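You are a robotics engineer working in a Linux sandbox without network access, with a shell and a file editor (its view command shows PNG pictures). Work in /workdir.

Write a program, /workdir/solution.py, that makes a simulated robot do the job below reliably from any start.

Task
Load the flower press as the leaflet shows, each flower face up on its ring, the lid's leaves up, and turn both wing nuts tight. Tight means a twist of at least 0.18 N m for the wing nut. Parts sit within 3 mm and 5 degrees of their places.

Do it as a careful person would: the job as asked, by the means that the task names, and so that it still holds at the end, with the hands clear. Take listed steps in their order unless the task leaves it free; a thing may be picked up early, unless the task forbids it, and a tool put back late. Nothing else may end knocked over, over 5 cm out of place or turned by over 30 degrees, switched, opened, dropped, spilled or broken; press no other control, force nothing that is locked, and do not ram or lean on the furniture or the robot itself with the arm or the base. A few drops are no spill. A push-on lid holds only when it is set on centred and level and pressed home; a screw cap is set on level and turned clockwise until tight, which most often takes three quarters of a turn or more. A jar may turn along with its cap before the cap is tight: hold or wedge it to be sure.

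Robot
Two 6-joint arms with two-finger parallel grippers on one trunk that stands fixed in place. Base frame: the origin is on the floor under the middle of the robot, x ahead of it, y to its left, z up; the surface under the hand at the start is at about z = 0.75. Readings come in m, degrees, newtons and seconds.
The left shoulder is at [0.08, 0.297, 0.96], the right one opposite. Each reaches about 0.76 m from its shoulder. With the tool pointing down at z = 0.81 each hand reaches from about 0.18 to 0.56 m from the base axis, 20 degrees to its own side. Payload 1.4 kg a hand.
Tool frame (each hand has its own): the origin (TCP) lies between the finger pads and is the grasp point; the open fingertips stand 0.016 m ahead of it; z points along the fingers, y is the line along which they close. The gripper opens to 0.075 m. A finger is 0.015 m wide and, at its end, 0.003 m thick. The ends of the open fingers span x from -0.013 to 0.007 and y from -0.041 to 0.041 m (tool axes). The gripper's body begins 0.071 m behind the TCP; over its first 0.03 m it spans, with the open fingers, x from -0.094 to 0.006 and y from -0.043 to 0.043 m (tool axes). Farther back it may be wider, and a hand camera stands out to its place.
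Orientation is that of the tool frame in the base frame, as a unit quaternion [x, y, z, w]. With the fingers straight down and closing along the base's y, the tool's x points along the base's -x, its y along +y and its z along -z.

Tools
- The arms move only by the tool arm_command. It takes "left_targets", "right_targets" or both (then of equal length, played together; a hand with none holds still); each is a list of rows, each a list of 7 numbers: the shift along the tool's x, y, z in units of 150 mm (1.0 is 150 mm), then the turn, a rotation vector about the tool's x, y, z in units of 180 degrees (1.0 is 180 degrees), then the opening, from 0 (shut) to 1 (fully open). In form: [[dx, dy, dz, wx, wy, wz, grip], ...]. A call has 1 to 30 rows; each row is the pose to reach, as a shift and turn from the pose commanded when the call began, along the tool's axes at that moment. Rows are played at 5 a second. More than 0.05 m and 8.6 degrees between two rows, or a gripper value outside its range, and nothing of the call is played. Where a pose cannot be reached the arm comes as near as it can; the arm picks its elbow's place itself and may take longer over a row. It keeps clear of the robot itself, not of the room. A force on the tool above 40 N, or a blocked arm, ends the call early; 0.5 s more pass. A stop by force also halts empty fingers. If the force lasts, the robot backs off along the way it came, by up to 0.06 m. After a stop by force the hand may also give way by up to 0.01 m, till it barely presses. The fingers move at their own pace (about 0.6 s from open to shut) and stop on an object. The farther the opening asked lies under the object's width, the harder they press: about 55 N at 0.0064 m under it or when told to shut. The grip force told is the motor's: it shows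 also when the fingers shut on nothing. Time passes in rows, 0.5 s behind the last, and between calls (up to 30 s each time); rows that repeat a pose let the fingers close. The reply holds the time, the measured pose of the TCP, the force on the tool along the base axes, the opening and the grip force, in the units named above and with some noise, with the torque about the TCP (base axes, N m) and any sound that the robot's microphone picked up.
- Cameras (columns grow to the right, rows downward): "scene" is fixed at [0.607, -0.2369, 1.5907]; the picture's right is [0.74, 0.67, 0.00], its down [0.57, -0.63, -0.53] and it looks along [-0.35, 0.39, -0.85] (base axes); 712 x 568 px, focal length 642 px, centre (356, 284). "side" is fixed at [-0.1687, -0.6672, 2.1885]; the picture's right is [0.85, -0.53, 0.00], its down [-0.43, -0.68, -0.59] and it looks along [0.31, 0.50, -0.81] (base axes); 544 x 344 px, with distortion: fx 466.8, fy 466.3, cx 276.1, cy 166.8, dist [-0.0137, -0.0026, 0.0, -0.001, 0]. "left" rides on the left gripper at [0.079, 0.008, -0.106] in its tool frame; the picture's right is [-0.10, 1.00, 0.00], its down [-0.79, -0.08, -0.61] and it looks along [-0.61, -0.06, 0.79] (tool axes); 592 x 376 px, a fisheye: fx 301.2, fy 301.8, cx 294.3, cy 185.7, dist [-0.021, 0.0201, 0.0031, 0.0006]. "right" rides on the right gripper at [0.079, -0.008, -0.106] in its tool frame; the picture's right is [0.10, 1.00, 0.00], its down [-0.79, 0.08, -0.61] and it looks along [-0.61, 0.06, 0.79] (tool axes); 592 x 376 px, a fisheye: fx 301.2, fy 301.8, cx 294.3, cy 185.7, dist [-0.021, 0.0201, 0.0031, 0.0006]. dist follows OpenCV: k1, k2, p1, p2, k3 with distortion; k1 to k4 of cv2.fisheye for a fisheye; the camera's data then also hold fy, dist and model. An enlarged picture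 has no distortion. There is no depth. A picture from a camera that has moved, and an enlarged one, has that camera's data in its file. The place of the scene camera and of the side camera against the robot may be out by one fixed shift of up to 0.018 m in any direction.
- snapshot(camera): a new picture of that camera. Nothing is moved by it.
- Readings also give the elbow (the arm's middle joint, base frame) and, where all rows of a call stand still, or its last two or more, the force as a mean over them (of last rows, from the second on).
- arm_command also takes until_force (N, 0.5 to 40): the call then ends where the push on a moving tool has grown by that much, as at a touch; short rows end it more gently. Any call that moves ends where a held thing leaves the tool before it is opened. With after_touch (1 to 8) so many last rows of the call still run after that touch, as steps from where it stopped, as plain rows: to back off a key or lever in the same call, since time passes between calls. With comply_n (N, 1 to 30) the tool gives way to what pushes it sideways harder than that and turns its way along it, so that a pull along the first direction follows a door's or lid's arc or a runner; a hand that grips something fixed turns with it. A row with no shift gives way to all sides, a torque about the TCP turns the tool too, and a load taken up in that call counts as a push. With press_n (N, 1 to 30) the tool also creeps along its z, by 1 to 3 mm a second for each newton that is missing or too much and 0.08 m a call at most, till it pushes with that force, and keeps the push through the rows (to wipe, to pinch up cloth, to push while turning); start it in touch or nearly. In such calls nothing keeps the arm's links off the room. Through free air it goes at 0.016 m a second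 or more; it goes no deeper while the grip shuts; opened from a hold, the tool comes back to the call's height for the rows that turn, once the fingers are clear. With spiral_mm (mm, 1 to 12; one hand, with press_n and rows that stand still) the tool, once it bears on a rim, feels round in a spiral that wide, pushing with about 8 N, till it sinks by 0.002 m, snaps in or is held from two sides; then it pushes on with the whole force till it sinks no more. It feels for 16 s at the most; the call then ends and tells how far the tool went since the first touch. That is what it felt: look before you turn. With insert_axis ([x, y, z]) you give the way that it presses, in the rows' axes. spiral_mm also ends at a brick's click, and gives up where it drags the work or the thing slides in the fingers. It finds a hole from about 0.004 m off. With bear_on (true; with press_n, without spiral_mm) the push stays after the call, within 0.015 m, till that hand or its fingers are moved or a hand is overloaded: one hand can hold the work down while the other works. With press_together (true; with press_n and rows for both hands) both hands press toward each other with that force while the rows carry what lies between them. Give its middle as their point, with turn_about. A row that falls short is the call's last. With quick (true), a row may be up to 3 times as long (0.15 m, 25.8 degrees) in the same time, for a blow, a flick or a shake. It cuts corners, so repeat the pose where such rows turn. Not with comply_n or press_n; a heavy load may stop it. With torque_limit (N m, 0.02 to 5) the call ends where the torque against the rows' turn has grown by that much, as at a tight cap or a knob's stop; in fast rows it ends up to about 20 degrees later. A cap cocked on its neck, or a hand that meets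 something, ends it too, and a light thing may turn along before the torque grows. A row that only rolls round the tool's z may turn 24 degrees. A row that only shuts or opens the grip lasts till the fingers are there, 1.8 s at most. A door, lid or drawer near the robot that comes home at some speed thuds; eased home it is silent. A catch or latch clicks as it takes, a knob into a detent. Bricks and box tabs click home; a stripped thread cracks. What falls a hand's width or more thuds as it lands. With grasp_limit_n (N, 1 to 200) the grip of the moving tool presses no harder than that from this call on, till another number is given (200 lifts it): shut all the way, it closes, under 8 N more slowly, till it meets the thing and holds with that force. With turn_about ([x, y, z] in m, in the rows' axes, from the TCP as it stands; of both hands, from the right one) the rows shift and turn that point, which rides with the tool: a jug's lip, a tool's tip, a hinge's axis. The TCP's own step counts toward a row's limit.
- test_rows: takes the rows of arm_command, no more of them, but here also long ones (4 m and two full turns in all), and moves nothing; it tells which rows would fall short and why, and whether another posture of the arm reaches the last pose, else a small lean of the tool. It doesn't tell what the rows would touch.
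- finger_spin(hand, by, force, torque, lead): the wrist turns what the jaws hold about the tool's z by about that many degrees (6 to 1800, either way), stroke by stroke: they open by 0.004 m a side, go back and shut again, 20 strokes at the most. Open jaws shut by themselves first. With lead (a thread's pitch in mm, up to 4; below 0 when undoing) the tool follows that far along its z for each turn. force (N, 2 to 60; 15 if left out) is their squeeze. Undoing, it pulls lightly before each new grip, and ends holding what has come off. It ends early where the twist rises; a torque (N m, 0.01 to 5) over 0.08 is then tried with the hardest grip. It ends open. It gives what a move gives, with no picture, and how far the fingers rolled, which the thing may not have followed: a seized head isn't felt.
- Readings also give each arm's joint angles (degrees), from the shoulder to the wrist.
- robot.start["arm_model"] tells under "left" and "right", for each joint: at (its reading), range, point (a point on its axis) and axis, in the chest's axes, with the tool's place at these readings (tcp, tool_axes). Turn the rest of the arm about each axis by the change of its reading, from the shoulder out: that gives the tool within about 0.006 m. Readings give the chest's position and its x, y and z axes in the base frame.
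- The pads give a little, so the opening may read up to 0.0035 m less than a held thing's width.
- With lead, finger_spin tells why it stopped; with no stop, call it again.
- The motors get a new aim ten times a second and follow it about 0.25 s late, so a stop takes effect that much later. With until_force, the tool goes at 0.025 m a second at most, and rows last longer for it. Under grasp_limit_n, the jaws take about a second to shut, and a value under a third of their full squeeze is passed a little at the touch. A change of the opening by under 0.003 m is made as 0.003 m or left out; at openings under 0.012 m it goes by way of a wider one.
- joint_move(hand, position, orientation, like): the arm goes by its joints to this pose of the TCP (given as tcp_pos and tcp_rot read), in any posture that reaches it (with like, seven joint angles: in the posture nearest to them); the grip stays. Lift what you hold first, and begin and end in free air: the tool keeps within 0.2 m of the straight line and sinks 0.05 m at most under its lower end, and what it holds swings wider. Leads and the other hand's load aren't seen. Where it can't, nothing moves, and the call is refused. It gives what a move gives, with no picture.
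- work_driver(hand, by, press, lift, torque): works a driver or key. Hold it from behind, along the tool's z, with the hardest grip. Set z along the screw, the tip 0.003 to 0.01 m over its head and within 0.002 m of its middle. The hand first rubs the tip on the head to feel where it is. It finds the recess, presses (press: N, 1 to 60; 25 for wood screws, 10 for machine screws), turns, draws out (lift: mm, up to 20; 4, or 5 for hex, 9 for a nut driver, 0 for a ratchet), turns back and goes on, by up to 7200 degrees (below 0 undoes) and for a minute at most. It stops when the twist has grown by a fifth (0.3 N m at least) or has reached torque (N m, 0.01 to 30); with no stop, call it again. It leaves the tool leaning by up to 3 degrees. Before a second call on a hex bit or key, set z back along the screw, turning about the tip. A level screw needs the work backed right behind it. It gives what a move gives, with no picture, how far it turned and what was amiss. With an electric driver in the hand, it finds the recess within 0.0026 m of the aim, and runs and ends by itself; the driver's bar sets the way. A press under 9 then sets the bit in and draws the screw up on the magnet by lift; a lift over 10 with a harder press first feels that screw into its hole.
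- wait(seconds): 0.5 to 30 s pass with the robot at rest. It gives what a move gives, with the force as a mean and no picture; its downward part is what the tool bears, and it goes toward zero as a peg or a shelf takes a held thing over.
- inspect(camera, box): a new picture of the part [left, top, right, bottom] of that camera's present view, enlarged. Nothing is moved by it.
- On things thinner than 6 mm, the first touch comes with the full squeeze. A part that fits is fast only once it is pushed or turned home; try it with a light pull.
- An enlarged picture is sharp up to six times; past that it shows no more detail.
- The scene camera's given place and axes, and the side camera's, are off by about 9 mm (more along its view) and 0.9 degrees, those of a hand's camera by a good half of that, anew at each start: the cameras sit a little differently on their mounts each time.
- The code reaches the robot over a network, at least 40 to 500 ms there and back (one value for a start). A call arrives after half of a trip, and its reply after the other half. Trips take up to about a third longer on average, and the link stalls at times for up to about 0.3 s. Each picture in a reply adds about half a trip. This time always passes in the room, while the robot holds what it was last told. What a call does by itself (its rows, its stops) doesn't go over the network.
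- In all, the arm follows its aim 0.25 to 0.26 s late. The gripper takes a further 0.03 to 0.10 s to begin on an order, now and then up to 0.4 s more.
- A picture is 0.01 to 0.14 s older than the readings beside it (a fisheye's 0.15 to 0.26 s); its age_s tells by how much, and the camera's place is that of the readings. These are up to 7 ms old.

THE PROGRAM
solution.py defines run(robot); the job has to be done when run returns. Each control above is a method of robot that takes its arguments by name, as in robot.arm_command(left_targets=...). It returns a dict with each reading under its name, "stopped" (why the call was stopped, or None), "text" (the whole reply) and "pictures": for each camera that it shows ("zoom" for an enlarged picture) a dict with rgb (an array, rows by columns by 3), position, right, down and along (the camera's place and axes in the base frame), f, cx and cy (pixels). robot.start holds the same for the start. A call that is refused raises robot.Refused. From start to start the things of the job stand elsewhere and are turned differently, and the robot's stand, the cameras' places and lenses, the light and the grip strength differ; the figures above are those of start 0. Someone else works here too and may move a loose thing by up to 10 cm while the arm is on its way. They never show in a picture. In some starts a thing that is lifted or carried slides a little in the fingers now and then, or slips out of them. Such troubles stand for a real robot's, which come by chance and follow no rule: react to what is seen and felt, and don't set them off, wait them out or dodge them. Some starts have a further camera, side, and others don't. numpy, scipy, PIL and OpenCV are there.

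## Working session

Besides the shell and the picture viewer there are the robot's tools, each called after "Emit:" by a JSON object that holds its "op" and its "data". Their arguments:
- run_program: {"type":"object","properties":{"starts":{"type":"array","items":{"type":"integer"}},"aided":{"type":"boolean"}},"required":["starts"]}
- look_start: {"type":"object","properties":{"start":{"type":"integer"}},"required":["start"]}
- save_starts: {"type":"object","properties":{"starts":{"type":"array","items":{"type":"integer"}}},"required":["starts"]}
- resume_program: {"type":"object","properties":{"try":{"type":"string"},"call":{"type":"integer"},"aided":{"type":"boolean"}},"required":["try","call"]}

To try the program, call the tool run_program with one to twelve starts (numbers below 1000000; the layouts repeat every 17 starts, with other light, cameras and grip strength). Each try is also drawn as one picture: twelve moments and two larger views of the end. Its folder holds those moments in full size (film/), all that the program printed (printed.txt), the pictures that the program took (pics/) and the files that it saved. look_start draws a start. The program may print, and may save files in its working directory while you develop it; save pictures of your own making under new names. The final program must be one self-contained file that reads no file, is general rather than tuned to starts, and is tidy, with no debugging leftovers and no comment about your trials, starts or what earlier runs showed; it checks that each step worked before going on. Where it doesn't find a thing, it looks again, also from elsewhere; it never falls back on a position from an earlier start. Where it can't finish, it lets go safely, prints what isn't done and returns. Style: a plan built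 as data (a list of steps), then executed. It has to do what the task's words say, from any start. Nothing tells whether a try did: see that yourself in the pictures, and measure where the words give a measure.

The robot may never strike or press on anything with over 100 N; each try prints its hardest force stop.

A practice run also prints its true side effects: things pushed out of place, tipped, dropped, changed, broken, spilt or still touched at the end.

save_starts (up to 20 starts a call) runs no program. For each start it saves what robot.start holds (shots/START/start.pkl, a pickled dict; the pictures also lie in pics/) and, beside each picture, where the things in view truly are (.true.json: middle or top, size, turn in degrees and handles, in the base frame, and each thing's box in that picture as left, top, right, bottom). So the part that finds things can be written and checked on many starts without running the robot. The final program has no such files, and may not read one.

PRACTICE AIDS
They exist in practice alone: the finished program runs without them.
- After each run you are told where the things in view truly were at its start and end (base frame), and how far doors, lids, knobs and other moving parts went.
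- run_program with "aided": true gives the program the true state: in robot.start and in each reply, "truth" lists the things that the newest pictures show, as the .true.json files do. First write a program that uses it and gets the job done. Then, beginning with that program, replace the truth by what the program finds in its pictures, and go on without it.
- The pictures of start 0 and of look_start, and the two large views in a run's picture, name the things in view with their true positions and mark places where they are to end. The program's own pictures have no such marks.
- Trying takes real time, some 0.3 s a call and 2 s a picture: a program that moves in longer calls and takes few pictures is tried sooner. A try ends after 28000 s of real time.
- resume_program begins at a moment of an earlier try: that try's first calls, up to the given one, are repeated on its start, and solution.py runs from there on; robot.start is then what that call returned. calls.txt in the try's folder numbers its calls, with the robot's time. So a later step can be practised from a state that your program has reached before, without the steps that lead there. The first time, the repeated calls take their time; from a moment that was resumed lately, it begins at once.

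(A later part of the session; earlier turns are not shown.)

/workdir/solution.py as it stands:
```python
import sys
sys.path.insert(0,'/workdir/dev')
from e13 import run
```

```bash
cd /workdir && ls && wc -l src/*.py && cat build.sh mk.sh
```

```text
build.sh
dev
mk.sh
pics
runs
shots
solution.py
src
start0
v
  222 src/a_geometry.py
  280 src/b_edges.py
  204 src/c_arm.py
  164 src/d_things.py
  137 src/f_room.py
  273 src/g_sight.py
  113 src/h_hands.py
  164 src/i_steps.py
  127 src/j_nuts.py
   39 src/k_turn.py
 1723 total
#!/bin/bash
cd /workdir; cat src/[a-z]_*.py > dev/press.py
#!/bin/bash
printf "import sys\nsys.path.insert(0,'/workdir/dev')\nfrom $1 import run\n" > /workdir/solution.py
```

```bash
cd /workdir && cat src/a_geometry.py src/c_arm.py
```

```text
"""Loads the flower press as its leaflet shows and turns both wing nuts tight.

The arms' readings are some degrees off, so every picture of a hand camera feeds one filter that
holds the errors of both arms and the poses of the things. Lengths are in m, angles in degrees.
"""
import contextlib
import functools
import itertools
import time

import cv2
import numpy as np
from scipy import ndimage
from scipy.optimize import least_squares
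from scipy.spatial.transform import Rotation

MM = 1e-3
UP = np.array([0.0, 0.0, 1.0])


class Setback(Exception):
    """A step did not come off, but may if it is tried again."""


# ------------------------------------------------------------------------------------- geometry

def turn(axis, angle):
    angle = np.radians(np.asarray(angle, float))
    i, j = (axis + 1) % 3, (axis + 2) % 3
    R = np.zeros(angle.shape + (3, 3))
    R[..., axis, axis] = 1
    R[..., i, i] = R[..., j, j] = np.cos(angle)
    R[..., j, i], R[..., i, j] = np.sin(angle), -np.sin(angle)
    return R


def rx(angle):
    return turn(0, angle)


def ry(angle):
    return turn(1, angle)


def rz(angle):
    return turn(2, angle)


def rot(vector):
    return Rotation.from_rotvec(vector, degrees=True).as_matrix()


def rotvec(R):
    return Rotation.from_matrix(R).as_rotvec(degrees=True)


def vec(x, y, z):
    return np.stack(np.broadcast_arrays(x, y, z), -1).astype(float)


def norm(v):
    return np.linalg.norm(v, axis=-1)


def unit(v):
    return v / (norm(v)[..., None] + 1e-12)


def wrap(angle, period=360):
    return (angle + period / 2) % period - period / 2


def pose(R=np.eye(3), p=(0, 0, 0)):
    p = np.asarray(p, float)
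    T = np.zeros(np.broadcast_shapes(R.shape[:-2], p.shape[:-1]) + (4, 4))
    T[..., :3, :3], T[..., :3, 3], T[..., 3, 3] = R, p, 1
    return T


def shift(x=0.0, y=0.0, z=0.0):
    return pose(p=vec(x, y, z))


def inv(T):
    R = np.swapaxes(T[..., :3, :3], -1, -2)
    return pose(R, -(R @ T[..., :3, 3:])[..., 0])


def apply(T, points):
    moved = np.asarray(points, float) @ np.swapaxes(T[..., :3, :3], -1, -2)
    return moved + (T[..., :3, 3] if np.ndim(points) == 1 else T[..., None, :3, 3])


def twist(v):
    return pose(rot(v[..., 3:]), v[..., :3])


def untwist(T):
    return np.concatenate([T[..., :3, 3], rotvec(T[..., :3, :3])], -1)


def nudged(T, v):
    """T shifted along the world's axes and turned about them, through its own origin."""
    return pose(rot(v[..., 3:]) @ T[..., :3, :3], T[..., :3, 3] + v[..., :3])


def gap(A, B):
    """The nudge that takes A to B."""
    R = B[..., :3, :3] @ np.swapaxes(A[..., :3, :3], -1, -2)
    return np.concatenate([B[..., :3, 3] - A[..., :3, 3], rotvec(R)], -1)


def yaw_of(T):
    return np.degrees(np.arctan2(T[..., 1, 0], T[..., 0, 0]))


def lean_of(T):
    return np.degrees(np.arccos(np.clip(T[..., 2, 2], -1, 1)))


def grid(*axes):
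    """Every combination of the values, as one array for each axis."""
    return np.array(list(itertools.product(*axes)), float).T


def on_level(camera, rays, height):
    """Where the camera's rays meet the level plane at this height."""
    rays = rays @ camera[:3, :3].T
    return camera[:3, 3] + rays * (camera[2, 3] - height) / np.maximum(-rays[..., 2:], 0.02)


DOWN = np.diag([-1.0, 1.0, -1.0])


def hand(p, heading=0.0, tilt=0.0, roll=0.0):
    """A tool pose. The camera looks toward the heading, and a tilt points the fingers that way."""
    return pose(rz(heading) @ DOWN @ ry(-np.asarray(tilt)) @ rx(roll), p)


# ----------------------------------------------------------------------------------- kinematics

SHOULDER, UPPER_ARM, FOREARM, FOREARM_BEND, WRIST_LINK = 0.02, 0.264, 0.2523, 13.76, 0.074
WRIST_TO_TCP = np.array([0.044, 0, 0.1663])
JOINT_RANGE = np.array([[-110, -80, 22, -88, -88, -118], [110, 118, 172, 88, 88, 118]])


def forward(q):
    """The tool's pose against the shoulder."""
    links = np.radians(np.cumsum(q[..., 1:4], -1) - [0, FOREARM_BEND, 0])
    lengths = np.array([UPPER_ARM, FOREARM, WRIST_LINK])
    wrist = vec(SHOULDER + np.sin(links) @ lengths, 0, np.cos(links) @ lengths)
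    R = ry(q[..., 1:4].sum(-1) - 180) @ rx(q[..., 4]) @ rz(q[..., 5]) @ DOWN
    return pose(rz(q[..., 0])) @ pose(R, wrist + R @ WRIST_TO_TCP)


def inverse(T):
    """The joint angles, elbow up. Beyond the arm's reach the elbow comes out straight."""
    wrist = apply(T, -WRIST_TO_TCP)
    swing = np.degrees(np.arctan2(wrist[..., 1], wrist[..., 0]))
    M = rz(-swing) @ T[..., :3, :3] @ DOWN
    pitch = np.arctan2(M[..., 0, 2], M[..., 2, 2])
    r = norm(wrist[..., :2]) - SHOULDER + WRIST_LINK * np.sin(pitch)
    z = wrist[..., 2] + WRIST_LINK * np.cos(pitch)
    cosine = (r * r + z * z - UPPER_ARM ** 2 - FOREARM ** 2) / (2 * UPPER_ARM * FOREARM)
    bend = np.arccos(np.clip(cosine, -1, 1))
    upper = np.arctan2(r, z) - np.arctan2(FOREARM * np.sin(bend),
                                          UPPER_ARM + FOREARM * np.cos(bend))
    elbow = bend + np.radians(FOREARM_BEND)
    rest = [upper, elbow, np.pi + pitch - upper - elbow, np.arcsin(np.clip(-M[..., 1, 2], -1, 1)),
            np.arctan2(M[..., 1, 0], M[..., 1, 1])]
    return np.stack([swing, *np.degrees(rest)], -1)


def droop(q):
    """How far the hand's weight bends the wrist joints beyond their readings."""
    pitch, side = np.radians(q[..., 1:4].sum(-1) - 180), np.radians(q[..., 4])
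    bent = np.zeros(q.shape)
    bent[..., 3] = -0.75 * np.sin(pitch) * (0.5 + 0.5 * np.cos(side))
    bent[..., 4] = -0.66 * np.sin(side) * np.cos(pitch)
    return bent


class Belief:
    """An extended Kalman filter whose state grows by slots."""

    def __init__(self):
        self.x, self.P = np.zeros(0), np.zeros((0, 0))

    def add(self, mean, spread):
        slot = len(self.x) + np.arange(len(spread))
        self.x, self.P = np.pad(self.x, (0, len(slot))), np.pad(self.P, (0, len(slot)))
        self.reset(slot, mean, spread)
        return slot

    def reset(self, slot, mean, spread):
        self.P[slot], self.P[:, slot] = 0, 0
        self.x[slot], self.P[slot, slot] = mean, np.square(spread)

    def linearise(self, slot, model, x):
        values = model(x[slot] + 1e-6 * np.vstack([np.zeros(len(slot)), np.eye(len(slot))]))
        return values[0], (values[1:] - values[0]).T / 1e-6

    def covariance(self, slot, model):
        J = self.linearise(slot, model, self.x)[1]
        return J @ self.P[np.ix_(slot, slot)] @ J.T

    def update(self, slot, residual, noise, gate=np.inf):
        """Brings the residual toward zero, unless that is too much of a surprise."""
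        x = self.x
        for _ in range(3):
            r, J = self.linearise(slot, residual, x)
            r = r - J @ (x - self.x)[slot]
            cross = self.P[:, slot] @ J.T
            weight = np.linalg.inv(J @ cross[slot] + noise)
            x = self.x - cross @ weight @ r
        self.surprise = r @ weight @ r
        if self.surprise > gate:
            return False
        P = self.P - cross @ weight @ cross.T
        self.x, self.P = x, (P + P.T) / 2
        return True

# ----------------------------------------------------------------------------------------- arms

FULL_OPENING = 0.075
PLAY = [0.5 * MM] * 3 + [0.13] * 3
FRICTION = np.array([0.15, 0.36, 0.2, 0.2, 0.24, 0.2])
GENTLE, MODERATE, FIRM = 6, 25, 200
WIDE_VIEW, PICTURE_AGE = [90, 0, 500, 250], 0.3
FISHEYE_F, FISHEYE_CENTRE, FISHEYE_SIZE = 301.5, np.array([294, 186]), np.array([592, 376])


def hand_points(opening):
    """Points on the hand and the wrist, in the tool frame."""
    rim = MM * np.array([[6, 25, -55], [6, 8, -12], [6, 3, 15.5], [-6, 3, 15.5], [-20, 4, 0.5],
                         [-50, 8, -34.5], [-100, 12, -52.5], [-40, 25, -55]])
    outer = np.vstack([np.linspace(a, b, int(norm(b - a) / 0.005) + 2)
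                       for a, b in zip(rim, np.roll(rim, -1, 0))])
    finger = np.vstack([outer, outer * [1, 0, 1]]) + [0, opening / 2, 0]
    body = grid(np.linspace(-100, 6, 6), np.linspace(-55, 55, 6), (-55, -110)).T
    camera = grid((45, 92, 104), (-25, 0, 25), (-110, -131))[:, 2:].T
    camera = camera[(camera[:, 0] < 100) | (camera[:, 2] < -120)]
    wrist = grid((-125, -60, 0), (-45, 0, 45), (-150, -195, -240)).T
    return np.vstack([finger, finger * [1, -1, 1], MM * np.vstack([body, camera, wrist])])


def between(A, B, count):
    return nudged(A, np.linspace(0, 1, count)[:, None] * gap(A, B))


def paced(path, stride, swing):
    """Rows along a path that start and end gently, at most this stride and swing apart."""
    steps = gap(path[:-1], path[1:])
    effort = np.maximum(norm(steps[:, :3]) / stride, norm(steps[:, 3:]) / swing) + 1e-9
    count = int(np.ceil(effort.sum() + min(2.0, 0.5 * effort.sum())))
    pace = np.minimum(1, np.minimum(np.arange(1, count + 1), np.arange(count, 0, -1)) / 3)
    at = np.interp(np.cumsum(pace) / pace.sum() * effort.sum(), np.r_[0, np.cumsum(effort)],
                   np.arange(len(path)))
    index = np.minimum(at.astype(int), len(steps) - 1)
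    return nudged(path[index], (at - index)[:, None] * steps[index])


class Arm:
    """One arm. Poses given to it and told by it are true ones, as far as the belief knows."""

    def __init__(self, robot, belief, side):
        self.robot, self.belief, self.side = robot, belief, side
        self.sign = 1 if side == "left" else -1
        axis = robot.start["arm_model"][side]["point"][0]
        self.shoulder = pose(p=np.add(robot.start["chest position"], [axis[0], axis[1], 0]))
        errors = belief.add([0, 0.7, 0.7, 0, 0, 0, 0, 0, 0, 0, -1.3],
                            [0.5, 0.5, 0.5, 4.5, 1.2, 3.5, 0.018, 0.008, 0.006, 0.4, 0.4])
        self.play = belief.add(0, PLAY)
        self.slot = np.r_[errors, self.play]
        along = unit(vec(-0.6091, -0.0597 * self.sign, 0.7908))
        down = unit(np.cross(along, vec(-0.0973 * self.sign, 0.9952, 0)))
        self.told_mount = pose(np.column_stack([np.cross(down, along), down, along]),
                               [0.0796, 0.008 * self.sign, -0.1061])
        self.mount = self.told_mount
        self.note(robot.start)
        self.command, self.command_weight = self.reading, 1.0
        self.opening, self.shyness, self.stirred = FULL_OPENING, 0.0, False
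        self.held, self.hold, self.held_width = None, None, 0.0

    def note(self, reply):
        turned = Rotation.from_quat(reply[self.side + "_tcp_rot"]).as_matrix()
        self.reading = pose(turned, reply[self.side + "_tcp_pos"])
        self.width = reply[self.side + "_grip_width"]
        self.force = np.array(reply[self.side + "_contact_force"])
        self.torque = np.array(reply[self.side + "_ft_torque"])

    def foot(self, errors):
        return self.shoulder @ twist(np.concatenate([errors[..., 6:11], 0 * errors[..., :1]], -1))

    def true_pose(self, errors):
        q = inverse(inv(self.shoulder) @ self.reading)
        return self.foot(errors) @ forward(q + errors[..., :6] + droop(q)) @ twist(errors[..., 11:])

    @property
    def pose(self):
        return self.true_pose(self.belief.x[self.slot])

    @property
    def camera(self):
        return self.pose @ self.mount

    def joints(self, T):
        """The joint readings at which the tool truly is at T."""
        errors = self.belief.x[self.slot]
        q = inverse(inv(self.foot(errors)) @ T @ inv(twist(errors[11:]))) - errors[:6]
        return q - droop(q)

    def slack(self, T):
        """How many degrees the nearest joint is from its limit; below 0, T is out of reach."""
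        q = self.joints(T)
        return np.minimum(q - JOINT_RANGE[0], JOINT_RANGE[1] - q).min(-1)

    def blocks(self):
        """Middles and sizes of boxes that hold the hand, in the tool frame."""
        width = self.width / MM
        return MM * np.array([[[-7, 0, -5], [26, 16 + width, 42]],
                              [[-30, 0, -40], [72, 50 + width, 30]],
                              [[-47, 0, -82], [106, 110, 56]], [[52, 0, -120], [104, 50, 34]],
                              [[-62, 0, -190], [125, 90, 160]]])

    def send(self, commands, **options):
        """Plays command poses, as many calls as it takes. Returns why it was stopped, if it was."""
        grip = float(np.clip(self.opening / FULL_OPENING, 0, 1))
        while len(commands):
            rows = untwist(inv(self.command) @ commands[:30])
            rows = rows[:max(1, np.cumprod(norm(rows[:, 3:]) < 170).sum())]
            targets = [[*row[:3] / 0.15, *row[3:] / 180, grip] for row in rows]
            reply = self.robot.arm_command(**{self.side + "_targets": np.array(targets).tolist()},
                                           **options)
            self.note(reply)
            self.command, commands = commands[len(rows) - 1], commands[len(rows):]
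            short, self.stirred = "out of reach" in reply["text"], True
            if reply["stopped"] or short:
                self.command, self.command_weight = self.reading, 0.3
            if self.held and self.width < 0.4 * self.held_width:
                thing, self.held = self.held, None
                thing.lose(self.pose @ self.hold)
                raise Setback(f"the {thing.name} has slipped out of the fingers")
            if short:
                self.shyness = min(self.shyness + 0.01, 0.03)
                raise Setback(f"the {self.side} arm has fallen short of a pose")
            if reply["stopped"]:
                return reply["stopped"]
        return None

    def follow(self, rows, **options):
        """Moves through true poses. Each joint is aimed ahead of its place by its friction."""
        now, aimed = inverse(inv(self.shoulder) @ np.array([self.reading, self.command]))
        lead = np.clip(aimed - now, -2.5 * FRICTION, 2.5 * FRICTION)
        joints, commands = self.joints(rows), []
        for q, step in zip(joints, np.diff(joints, axis=0, prepend=[now])):
            way = np.sign(step)
            lead = lead + way * np.clip(FRICTION - way * lead, 0, 3 * abs(step))
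            commands.append(self.shoulder @ forward(q + lead))
        return self.send(np.array(commands), **options)

    def learn(self, T):
        """Corrects the commanded pose, which is never told, by the miss of a free move to T."""
        self.command_weight = min(self.command_weight + 1, 8)
        self.command = nudged(self.command, gap(T, self.pose) / self.command_weight)

    def sweep(self, path):
        """A long move through free air."""
        rows = paced(path, *((0.04, 7.0) if self.held else (0.065, 14.0)))
        stopped = self.follow(np.concatenate([rows, rows[-1:], rows[-1:]]), quick=not self.held)
        if stopped:
            raise Setback(f"the {self.side} arm was stopped on its way: {stopped}")
        self.learn(path[-1])

    def slide(self, T, stride=0.01, **options):
        """A short straight move."""
        rows = paced(between(self.pose, T, 6), stride, 4.0)
        return self.follow(rows if len(rows) > 4 else between(self.pose, T, 5)[1:], **options)

    def settle(self, T, across=MM, upright=2 * MM):
        """Goes to T, and again while the joints' sticking leaves the tool too far from it."""
        for attempt in range(9):
            miss, bound = gap(self.pose, T), 1 + attempt / 8
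            if (norm(miss[:2]) < across * bound and abs(miss[2]) < upright * bound
                    and norm(miss[3:]) < (0.25 + 0.2 * across / MM) * bound):
                break
            self.slide(T, 0.004)
            self.learn(T)

    def grip(self, opening, force=None):
        self.opening = opening
        self.send(np.array([self.command] * 2), **({"grasp_limit_n": force} if force else {}))

    def picture(self, around=None, radius=None):
        """The wide view, or a closer one of the ball of this radius around a point."""
        box = WIDE_VIEW
        if around is not None:
            point = apply(inv(self.camera), around)
            middle = FISHEYE_CENTRE + FISHEYE_F * np.arccos(unit(point)[2]) * unit(point[:2])
            half = np.clip(FISHEYE_F * np.arctan(radius / norm(point)), 50, 180)
            middle = np.clip(middle, half, FISHEYE_SIZE - half)
            box = np.r_[middle - half, middle + half].astype(int).tolist()
        if self.stirred:
            time.sleep(PICTURE_AGE)
        self.stirred = False
        picture = Picture(self.robot.inspect(camera=self.side, box=box)["pictures"]["zoom"])
        self.reading = picture.told @ inv(self.told_mount)
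        self.belief.reset(self.play, 0, PLAY)
        picture.hide_fingers(self.mount, self.width)
        return picture

    def hide_load(self, picture):
        if self.held:
            picture.hide(apply(inv(self.mount) @ self.hold, self.held.points()), rim=6)

    def find_mount(self, picture):
        """Finds where the camera sits on the hand, from the outline of the fingers."""
        hidden, picture.hidden = picture.hidden, 0 * picture.hidden
        fit = Fit(picture, lambda eye: finger_edges(self.width), inv(self.told_mount),
                  spread_of(*[0.005] * 3, *[0.23] * 3), (30, 20, 12, 8, 5, 3, 2))
        if fit.match > 0.5:
            self.mount = inv(fit.pose)
        picture.hide_fingers(self.mount, self.width)
        return fit.match
```

```bash
cd /workdir && cat src/b_edges.py src/d_things.py
```

```text
# ------------------------------------------------------------------------ edge models of things
# A model maps the eye's place to the edge points seen from there: point, tangent, kind, weight.

OUTLINE, MARK, STROKE = 0, 1, 2
STUD = 79.3 * MM
RING = 44.1 * MM
STUD_HEIGHT = 34 * MM


def segment(a, b, count, kind=OUTLINE):
    a, b = np.asarray(a, float), np.asarray(b, float)
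    points = a + (b - a) * ((np.arange(count) + 0.5) / count)[:, None]
    return np.column_stack([points, np.tile([*unit(b - a), kind, 1], (count, 1))])


def circle(centre, radius, count, kind=OUTLINE, weight=1.0):
    t = np.arange(count) * 2 * np.pi / count
    return np.column_stack([centre + radius * vec(np.cos(t), np.sin(t), 0),
                            vec(-np.sin(t), np.cos(t), 0), np.tile([kind, weight], (count, 1))])


def slab_edges(eye, top, bottom):
    """The long edges of a block that has these corners of its top and of its bottom face."""
    signs = np.array([[-1, -1, 1], [1, -1, 1], [1, 1, 1], [-1, 1, 1]])
    sides = []
    for a, b in zip(signs, np.roll(signs, -1, 0)):
        count = int(22 * norm((b - a) * top) / top[0])
        sides.append(segment(a * top, b * top, count))
        if np.cross(b - a, UP) @ (eye - a * bottom) > 0:
            sides.append(segment(a * bottom, b * bottom, count))
    return np.vstack(sides)


def stud_edges(eye, foot_height):
    edges = []
    for foot in vec([-STUD, STUD], 0, foot_height):
        across = 3 * MM * unit(np.cross(UP, eye - foot))
        bare = STUD_HEIGHT - MM - foot_height
        edges += [segment(foot + side, foot + side + UP * bare, int(bare / 0.004) + 1, MARK)
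                  for side in (across, -across)]
    return np.vstack(edges)


def leaf_edges():
    edges = [circle(np.zeros(3), 5.4 * MM, 12, MARK)]
    for sx, sy, x in grid((-1, 1), (-1, 1), (11.3, 24.5, 37.7)).T:
        leaf = (vec([0, 8.6, 11.6, 3], [0, 5.6, 15.7, 10.2], 0) + [x, 0, 0]) * [sx, sy, 1] * MM
        edges += [segment(0.8 * a + 0.2 * b, 0.2 * a + 0.8 * b, 1, MARK)
                  for a, b in zip(leaf, np.roll(leaf, -1, 0))]
    return np.vstack(edges)


HOLES = np.vstack([circle(vec(x, 0, -0.5 * MM), 3.3 * MM, 12, weight=0.5) for x in (-STUD, STUD)])
RINGS = np.vstack([circle(vec(x, 0, 0), 17.8 * MM, 28, STROKE) for x in (-RING, 0, RING)])
LEAVES = leaf_edges()
FINGER = MM * np.array([[6, 23.1, -50], [5.75, 7.36, -11.9], [5.63, 2.66, 14.46],
                        [5.39, 1.72, 15.46], [4.63, 0.2, 15.5], [-5.92, 0.2, 15.3],
                        [-18.4, 0.13, 0.2], [-38.65, 1.5, -22.25]])
FINGERTIP = 15.5 * MM


def finger_edges(width):
    edges = []
    for side in (1, -1):
        line = (FINGER + [0, width / 2, 0]) * [1, side, 1]
        edges += [segment(*piece) for piece in zip(line, line[1:], (14, 12, 3, 3, 8, 8, 10))]
    return np.vstack(edges)


# ------------------------------------------------------------------------------------- pictures

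HUES = {"pink": (1.24, -0.21), "yellow": (0.65, 1.98), "purple": (0.95, -0.81)}


def slopes(colours):
    """The products of a picture's slopes along its two axes, summed over the colours."""
    x, y = (cv2.Sobel(colours, -1, *order, scale=1 / 8) for order in ((1, 0), (0, 1)))
    return (x * x).sum(-1), (x * y).sum(-1), (y * y).sum(-1)


class Picture:
    """An enlarged, and so undistorted, picture of a hand camera."""

    def __init__(self, data):
        self.rgb, self.f = data["rgb"], data["f"]
        self.centre = np.array([data["cx"], data["cy"]]) - 0.5
        axes = np.column_stack([data["right"], data["down"], data["along"]])
        self.told = pose(Rotation.from_matrix(axes).as_matrix(), data["position"])
        log = np.log(cv2.GaussianBlur(self.rgb.astype(np.float32), (0, 0), 0.7) + 12)
        self.colour = np.dstack([log.mean(2), 1.5 * (log[..., 0] - log[..., 1]),
                                 1.5 * (log[..., 1] - log[..., 2])])
        self.hidden = np.zeros(self.rgb.shape[:2], np.uint8)

    def pixel(self, points):
        return self.f * points[..., :2] / np.maximum(points[..., 2:], 1e-3) + self.centre

    def ray(self, pixels):
        offset = (pixels - self.centre) / self.f
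        return unit(vec(offset[..., 0], offset[..., 1], 1))

    def sample(self, image, pixels, mode=cv2.INTER_LINEAR):
        flat = np.float32(pixels).reshape(-1, pixels.shape[-2], 2)
        values = cv2.remap(image, flat, None, mode, borderMode=cv2.BORDER_REPLICATE)
        return values.reshape(pixels.shape[:-1] + image.shape[2:])

    def sees(self, pixels):
        inside = ((pixels >= 3) & (pixels < np.array(self.hidden.shape[::-1]) - 4)).all(-1)
        return inside & (self.sample(self.hidden, pixels, cv2.INTER_NEAREST) == 0)

    def hide(self, points, rim=3):
        """Marks the convex hull of these points (camera frame) as not to be used."""
        hull = cv2.convexHull(np.int32(np.clip(self.pixel(points).round(), -2e4, 2e4)))
        cv2.fillConvexPoly(self.hidden, hull, 1)
        cv2.polylines(self.hidden, [hull], True, 1, 2 * rim)

    def hide_fingers(self, mount, width):
        back = [[-0.06, 0.003, -0.04], [0.006, 0.003, -0.06], [0.006, 0.027, -0.06]]
        for side in (1, -1):
            finger = (np.vstack([FINGER, back]) + [0, width / 2, 0]) * [1, side, 1]
            self.hide(apply(inv(mount), finger))
        self.hide(apply(inv(mount), grid([0.006], (-0.09, 0.09), (-0.053, -0.13)).T))

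    def board_mask(self):
        blueness = cv2.blur(-self.colour[..., 1] - self.colour[..., 2], (3, 3))
        blueness[self.hidden > 0] = -1
        typical = np.median(blueness[blueness > min(0.1, np.percentile(blueness, 95))])
        patches, count = ndimage.label(ndimage.binary_opening(blueness > 0.5 * typical - 0.1,
                                                              iterations=2))
        areas = np.bincount(patches.ravel())
        areas[0] = 0
        return (areas > 0.1 * areas.max())[patches]

    def board_colour(self):
        return np.median(self.colour[self.board_mask()][::7], 0)

    def flattened(self, plane, half_x, half_y, cell):
        """The picture laid on a plane: places in it, colours against the board's, and cover."""
        places = vec(*np.meshgrid(np.arange(-half_x, half_x, cell),
                                  np.arange(-half_y, half_y, cell), indexing="ij"), 0)
        points = apply(plane, places)
        pixels = self.pixel(points)
        colours = self.sample(self.colour, pixels) - self.board_colour
        return places, colours, self.sees(pixels) & (points[..., 2] > 0.02)

    def rosette(self, plane, colour, half_x, half_y, cell):
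        """The place on a plane of a ring of petals of this colour, if there is one."""
        places, colours, covered = self.flattened(plane, half_x, half_y, cell)
        unlike = {name: norm((colours[..., 1:] - hue) / [0.45, 0.55]) for name, hue in HUES.items()}
        petal = covered & (unlike[colour] < 1) & (unlike[colour] <= np.min([*unlike.values()], 0))
        size = int(0.021 / cell)
        radius = cell * np.hypot(*np.mgrid[-size:size + 1, -size:size + 1])

        def share(inner, outer):
            ring = np.float32((radius >= inner) & (radius < outer))
            count, cover = (cv2.filter2D(np.float32(image), -1, ring, borderType=0)
                            for image in (petal, covered))
            return count / np.maximum(cover, 0.4 * ring.sum())

        score = share(0.005, 0.0145) - share(0.0145, 0.02) - 0.3 * share(0, 0.0045)
        if score.max() < 0.35:
            return None
        peak = places[np.unravel_index(score.argmax(), score.shape)]
        return places[(score > score.max() - 0.03) & (norm(places - peak) < 0.004)].mean(0)

    def lettered(self, plane):
        """Whether the strip along a plane's x is more streaked in its middle than at its ends."""
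        places, colours, covered = self.flattened(plane, 0.09, 0.0035, 0.3 * MM)
        light, outward = colours[..., 0].mean(1), abs(places[:, 0, 0])
        streaks = abs(light - ndimage.gaussian_filter1d(light, 8))
        middle, ends = covered.all(1) & (outward < 0.045), covered.all(1) & (outward > 0.055)
        if min(middle.sum(), ends.sum()) < 80:
            raise Setback("the side of the base is not in view")
        return streaks[middle].mean() > 0.008 + 1.4 * streaks[ends].mean()

    def project(self, T, edges):
        """The edge points of a model at T: their places in the camera, pixels and normals."""
        points = apply(T, edges[:, :3])
        pixels = self.pixel(points)
        ahead = self.pixel(points + 1e-4 * edges[:, 3:6] @ T[:3, :3].T)
        return points, pixels, unit(ahead - pixels)[:, ::-1] * [1, -1]

    def edge_maps(self, zoom):
        """For each of twelve directions, how clear an edge runs across it, in a shrunken picture."""
        xx, xy, yy = slopes(cv2.resize(self.colour, None, fx=zoom, fy=zoom,
                                       interpolation=cv2.INTER_AREA))
        angles = np.arange(12)[:, None, None] * np.pi / 6
        across = np.sqrt(abs(xx + yy + (xx - yy) * np.cos(angles) + 2 * xy * np.sin(angles)) / 2)
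        clear = np.maximum(across - 1.5 * np.roll(across, 6, 0) - 0.008, 0)
        clear = np.float32(clear / (clear + 0.025))
        hidden = cv2.resize(self.hidden, None, fx=zoom, fy=zoom, interpolation=cv2.INTER_AREA)
        return np.where(hidden > 0, np.float32(0.2), clear)

    def search(self, model, guesses, cell, reach):
        """Slides the model at each guess over the picture: the best scores, and the poses there."""
        depth = guesses[:, 2, 3].mean()
        zoom, reach = depth / (cell * self.f), int(reach / cell)
        rim = 2 * reach + 1
        maps = np.pad(self.edge_maps(zoom), [(0, 0), (rim, rim), (rim, rim)], constant_values=0.1)
        windows = np.lib.stride_tricks.sliding_window_view(maps, (rim, rim), (1, 2))
        scores, poses = np.zeros(len(guesses)), guesses.copy()
        for i, T in enumerate(guesses):
            _, pixels, normals = self.project(T, model(inv(T)[:3, 3]))
            bins = np.round(np.arctan2(normals[:, 1], normals[:, 0]) * 12 / np.pi).astype(int) % 12
            corners = np.int32((pixels + 0.5) * zoom) + rim - reach
            corners = np.clip(corners, 0, np.array(windows.shape[2:0:-1]) - 1)
            weights = 1 / (((normals @ normals.T) ** 8).mean(1) + 0.03)
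            score = np.average(windows[bins, corners[:, 1], corners[:, 0]], 0, weights)
            scores[i] = score.max()
            step = np.array(np.unravel_index(score.argmax(), score.shape))[::-1] - reach
            poses[i, :2, 3] += step * cell * T[2, 3] / depth
        return scores, poses

    def crossings(self, pixels, normals, kinds, reach):
        """The edges that cross each normal within reach: their offsets and their strengths."""
        steps = np.arange(-reach - 3, reach + 4.0)
        line = pixels[:, None] + normals[:, None] * steps[:, None]
        along = normals[:, None, ::-1] * [-1.5, 1.5]
        profile = sum(self.sample(self.colour, line + k * along) for k in (-1, 0, 1)) / 3
        light = profile[..., 0]
        stroke = 2 * (np.minimum(light[:, :-4], light[:, 4:]) - light[:, 2:-2])
        strength = np.where(kinds[:, None] == STROKE, np.maximum(stroke, 0),
                            norm(profile[:, 3:-1] - profile[:, 1:-3]))
        a, b, c = strength[:, :-2], strength[:, 1:-1], strength[:, 2:]
        peak = (b >= a) & (b > c) & (b > 0.05)
        offsets = steps[3:-3] + peak * (a - c) / np.minimum(2 * (a - 2 * b + c), -1e-6)
        return offsets, b * peak


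class Fit:
    """Draws an edge model onto the edges of a picture, from a guess of its pose in the camera.

    The spread is the covariance of the guess, and the result's information is that of the edges
    alone, both as twists in the thing's own frame.
    """

    def __init__(self, picture, model, guess, spread, reaches, slop=0.4 * MM):
        self.pose, self.match, self.seen, self.information = guess, 0.0, 0.0, np.zeros((6, 6))
        self.marked, prior = 0.0, np.linalg.inv(spread)
        for reach in reaches:
            edges = model(inv(self.pose)[:3, 3])
            points, pixels, normals = picture.project(self.pose, edges)
            shown = picture.sees(pixels) & (points[:, 2] > 0.02)
            if shown.sum() < 12:
                self.match = self.seen = 0.0
                return
            edges, pixels, normals = edges[shown], pixels[shown], normals[shown]
            offsets, strength = picture.crossings(pixels, normals, edges[:, 6], reach)
            aims = (pixels * normals).sum(1)[:, None] + offsets
            merit = strength / (strength.max(1, keepdims=True) + 1e-9)
            merit = np.minimum(merit * np.minimum(1, strength / 0.15), 0.7)
            for scale in np.geomspace(0.7 * reach, max(0.5, 0.2 * reach), 4):
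                points = apply(self.pose, edges[:, :3])
                misses = aims - (picture.pixel(points) * normals).sum(1)[:, None]
                weights = merit / (1 + (misses / scale) ** 2) ** 2
                best = np.arange(len(edges)), weights.argmax(1)
                misses, weights = misses[best], weights[best] * edges[:, 7]
                slope = np.column_stack([normals, -(normals * points[:, :2]).sum(1) / points[:, 2]])
                slope = slope * (picture.f / points[:, 2:]) @ self.pose[:3, :3]
                J = np.column_stack([slope, np.radians(np.cross(edges[:, :3], slope))])
                self.information = (J.T * weights) @ J
                pull = (J.T * weights) @ misses / scale ** 2
                pull += prior @ untwist(inv(self.pose) @ guess)
                step = np.linalg.solve(self.information / scale ** 2 + prior, pull)
                self.pose = self.pose @ twist(step)
            self.seen = shown.mean()
            hit = (abs(misses) < 2 * scale + slop * picture.f / points[:, 2]) & (merit[best] > 0.15)
            self.match = hit.mean()
            marks = edges[:, 6] != OUTLINE
            self.marked = hit[marks].mean() if marks.sum() > 6 else 1.0

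    @property
    def good(self):
        return self.match > 0.62 and self.marked > 0.45 and self.seen > 0.3


def spread_of(*deviations):
    return np.diag(np.square(deviations))


# --------------------------------------------------------------------------------------- things

TABLE, BOARD_TOP, STAND_TOP, REST_TOP, PEG_TOP = 0.75, 0.759, 0.765, 0.775, 0.779
PETALS = 1.5 * MM
FLAT = np.array([0.03, 0.03, 0.3 * MM, 0.15, 0.15, 20])
SEATED = np.array([0.01, 0.01, 0.3 * MM, 0.7, 0.7, 10])
PUSHED = np.array([3 * MM, 3 * MM, 0, 0, 0, 2])
ANY_WAY = np.array([0.03, 0.03, 0.01, 15, 15, 20])


class Thing:
    """A rigid thing. Its frame lies in the middle of its top face, with x along its length."""
    FEET = rise = 0.0

    def __init__(self, belief, name, size, colour=None, marks=np.zeros((0, 8))):
        self.belief, self.name, self.size, self.marks = belief, name, np.array(size), marks
        self.colour, self.height = colour, self.size[2] + self.FEET
        self.slot = belief.add(0, FLAT)
        self.origin, self.last_seen, self.loaded = None, None, False

    def put(self, T, spread):
        self.origin = T
        self.belief.reset(self.slot, 0, spread)

    def lose(self, T=None):
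        self.last_seen = self.pose if T is None else T
        self.origin = None

    def loosen(self, spread):
        """Allows for the thing having been pushed a little."""
        self.belief.P[self.slot, self.slot] += np.square(spread)

    @property
    def known(self):
        return self.origin is not None

    @property
    def pose(self):
        return nudged(self.origin, self.belief.x[self.slot])

    @property
    def middle(self):
        return apply(self.pose, self.blocks()[0][0])

    def edges(self, eye):
        outline = slab_edges(eye, self.size * [0.5, 0.5, 0], self.size * [0.5, 0.5, -1])
        return np.vstack([outline, self.marks])

    def blocks(self):
        """Middles and sizes of the boxes that it is made of."""
        return [(-UP * self.size[2] / 2, self.size)]

    def fits(self, width):
        """Whether fingers that stand this far apart can be holding it."""
        return -0.005 < width - self.size[1] < 0.003

    def points(self):
        return np.vstack([middle + size * grid(np.linspace(-0.5, 0.5, 2 + int(size[0] / 0.012)),
                                               (-0.5, 0, 0.5), (-0.5, 0.5)).T
                          for middle, size in self.blocks()])


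class Board(Thing):
    """The project board, x ahead, with the rest and the drying stand that are set on it."""
    REST = vec(0.005, 0.235, REST_TOP - BOARD_TOP), vec(0.27, 0.14, 0.016)
    STAND = vec(0.02, -0.27, 0.006), vec(0.22, 0.07, 0.006)
    PEGS = vec([-0.055, 0.02, 0.095], -0.27, PEG_TOP - BOARD_TOP)

    def blocks(self):
        sunk = UP * 3 * MM
        return [(-UP * self.size[2] / 2 - sunk, self.size)] + [
            (top - UP * size[2] / 2 - sunk, size) for top, size in (self.REST, self.STAND)] + [
            (top - UP * 0.012, vec(0.016, 0.016, 0.014)) for top in self.PEGS]


class Base(Thing):
    """The base of the press, together with all that has been loaded onto it."""
    FEET = 0.004

    def __init__(self, *arguments):
        super().__init__(*arguments)
        self.cover, self.rise = self, 0.0
        self.filled = set()  # where along it a flower or a nut hides its marks

    def add_plate(self, plate, seat):
        plate.origin, plate.loaded = None, True
        self.rise = seat + plate.size[2]
        self.cover, self.colour, self.filled = plate, plate.colour, set()

    def edges(self, eye):
        outline = slab_edges(eye, vec(*self.cover.size[:2] / 2, self.rise),
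                             self.size * [0.5, 0.5, -1])
        marks = self.cover.marks + np.r_[UP * self.rise, np.zeros(5)]
        edges = np.vstack([marks[abs(marks[:, 0]) < 0.07], stud_edges(eye, self.rise)])
        for x in self.filled:
            edges = edges[abs(edges[:, 0] - x) > 0.02]
        return np.vstack([outline, edges])

    def blocks(self):
        return [(UP * (self.rise - self.size[2]) / 2, self.size + UP * self.rise)] + [
            (vec(x, 0, STUD_HEIGHT / 2), vec(0.007, 0.007, STUD_HEIGHT)) for x in (-STUD, STUD)]


class Flower(Thing):
    def __init__(self, belief, colour):
        super().__init__(belief, f"{colour} flower", (0.03, 0.03, 0.004), colour)


class Nut(Thing):
    """A wing nut. Its frame lies in the middle of its underside, with x along its wings."""
    FOOT, CROWN, BOSS, BORE, HALF_WING = MM * np.array([7.2, 5.8, 9.2, 3.95, 1.25])
    WING = MM * np.array([[5.9, 2.35], [10.97, 4.1], [17.07, 12.3], [16.84, 17.13], [13.57, 19.48],
                          [9.1, 17.12], [5.03, 9.07]])
    TIPS, LYING = 14.3 * MM, 112.0
    MIDDLE = vec(0, 0, 9.8 * MM)

    def __init__(self, belief, name):
        super().__init__(belief, name, (0.0341, 0.0144, 0.0195))
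        around = np.arange(24) * np.pi / 12
        self.taper = (self.FOOT - self.CROWN) / self.BOSS
        cone = np.column_stack([vec(np.cos(around), np.sin(around), self.taper),
                                np.full(24, self.FOOT)])
        self.solids = [np.vstack([cone, [[0, 0, -1, 0], [0, 0, 1, self.BOSS]]])]
        rims = [circle(0 * UP, self.FOOT, 24), circle(self.BOSS * UP, self.CROWN, 18),
                circle(0 * UP, self.BORE, 10), circle(self.BOSS * UP, self.BORE, 10)]
        outward = unit((np.roll(self.WING, -1, 0) - self.WING)[:, ::-1] * [1, -1])
        for side in (-1, 1):
            sides = np.column_stack([vec(side * outward[:, 0], 0, outward[:, 1]),
                                     (outward * self.WING).sum(1)])
            self.solids.append(np.vstack([sides, [[0, y, 0, self.HALF_WING] for y in (-1, 1)]]))
            for y in (-self.HALF_WING, self.HALF_WING):
                line = vec(side * self.WING[:, 0], y, self.WING[:, 1])
                rims += [segment(*piece) for piece in zip(line, line[1:], (3, 6, 3, 3, 3, 5))]
        self.rims = np.vstack(rims)

    def edges(self, eye):
        edges = [self.rims]
        cosine = (self.FOOT - self.taper * eye[2]) / (norm(eye[:2]) + 1e-9)
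        if abs(cosine) < 1:
            for angle in np.arctan2(eye[1], eye[0]) + np.arccos(cosine) * np.array([-1, 1]):
                out = vec(np.cos(angle), np.sin(angle), 0)
                edges.append(segment(out * self.FOOT, out * self.CROWN + self.BOSS * UP, 5))
        edges = np.vstack(edges)
        for solid in self.solids:
            at_eye = solid[:, :3] @ eye - solid[:, 3] + 0.15 * MM
            at_edge = edges[:, :3] @ solid[:, :3].T - solid[:, 3] + 0.15 * MM
            crossing = at_eye / (at_eye - at_edge + 1e-12)
            enters = np.where((at_eye > 0) & (at_edge <= 0), crossing, 0).max(1)
            leaves = np.where((at_eye <= 0) & (at_edge > 0), crossing, 1).min(1)
            edges = edges[(enters >= leaves) | ((at_eye > 0) & (at_edge > 0)).any(1)]
        return edges

    def blocks(self):
        return [(self.MIDDLE, vec(0.034, 0.004, 0.018)), (UP * 0.0046, vec(0.012, 0.012, 0.009))]

    def fits(self, width):
        return 0.005 < width < 0.037

    def resting(self, R, point, floor):
        """Poses in these attitudes, with the middle over the point, that touch the floor."""
        T = pose(R, point - R @ self.MIDDLE)
        return shift(z=floor - apply(T, self.rims[:, :3])[..., 2].min(-1)) @ T
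```

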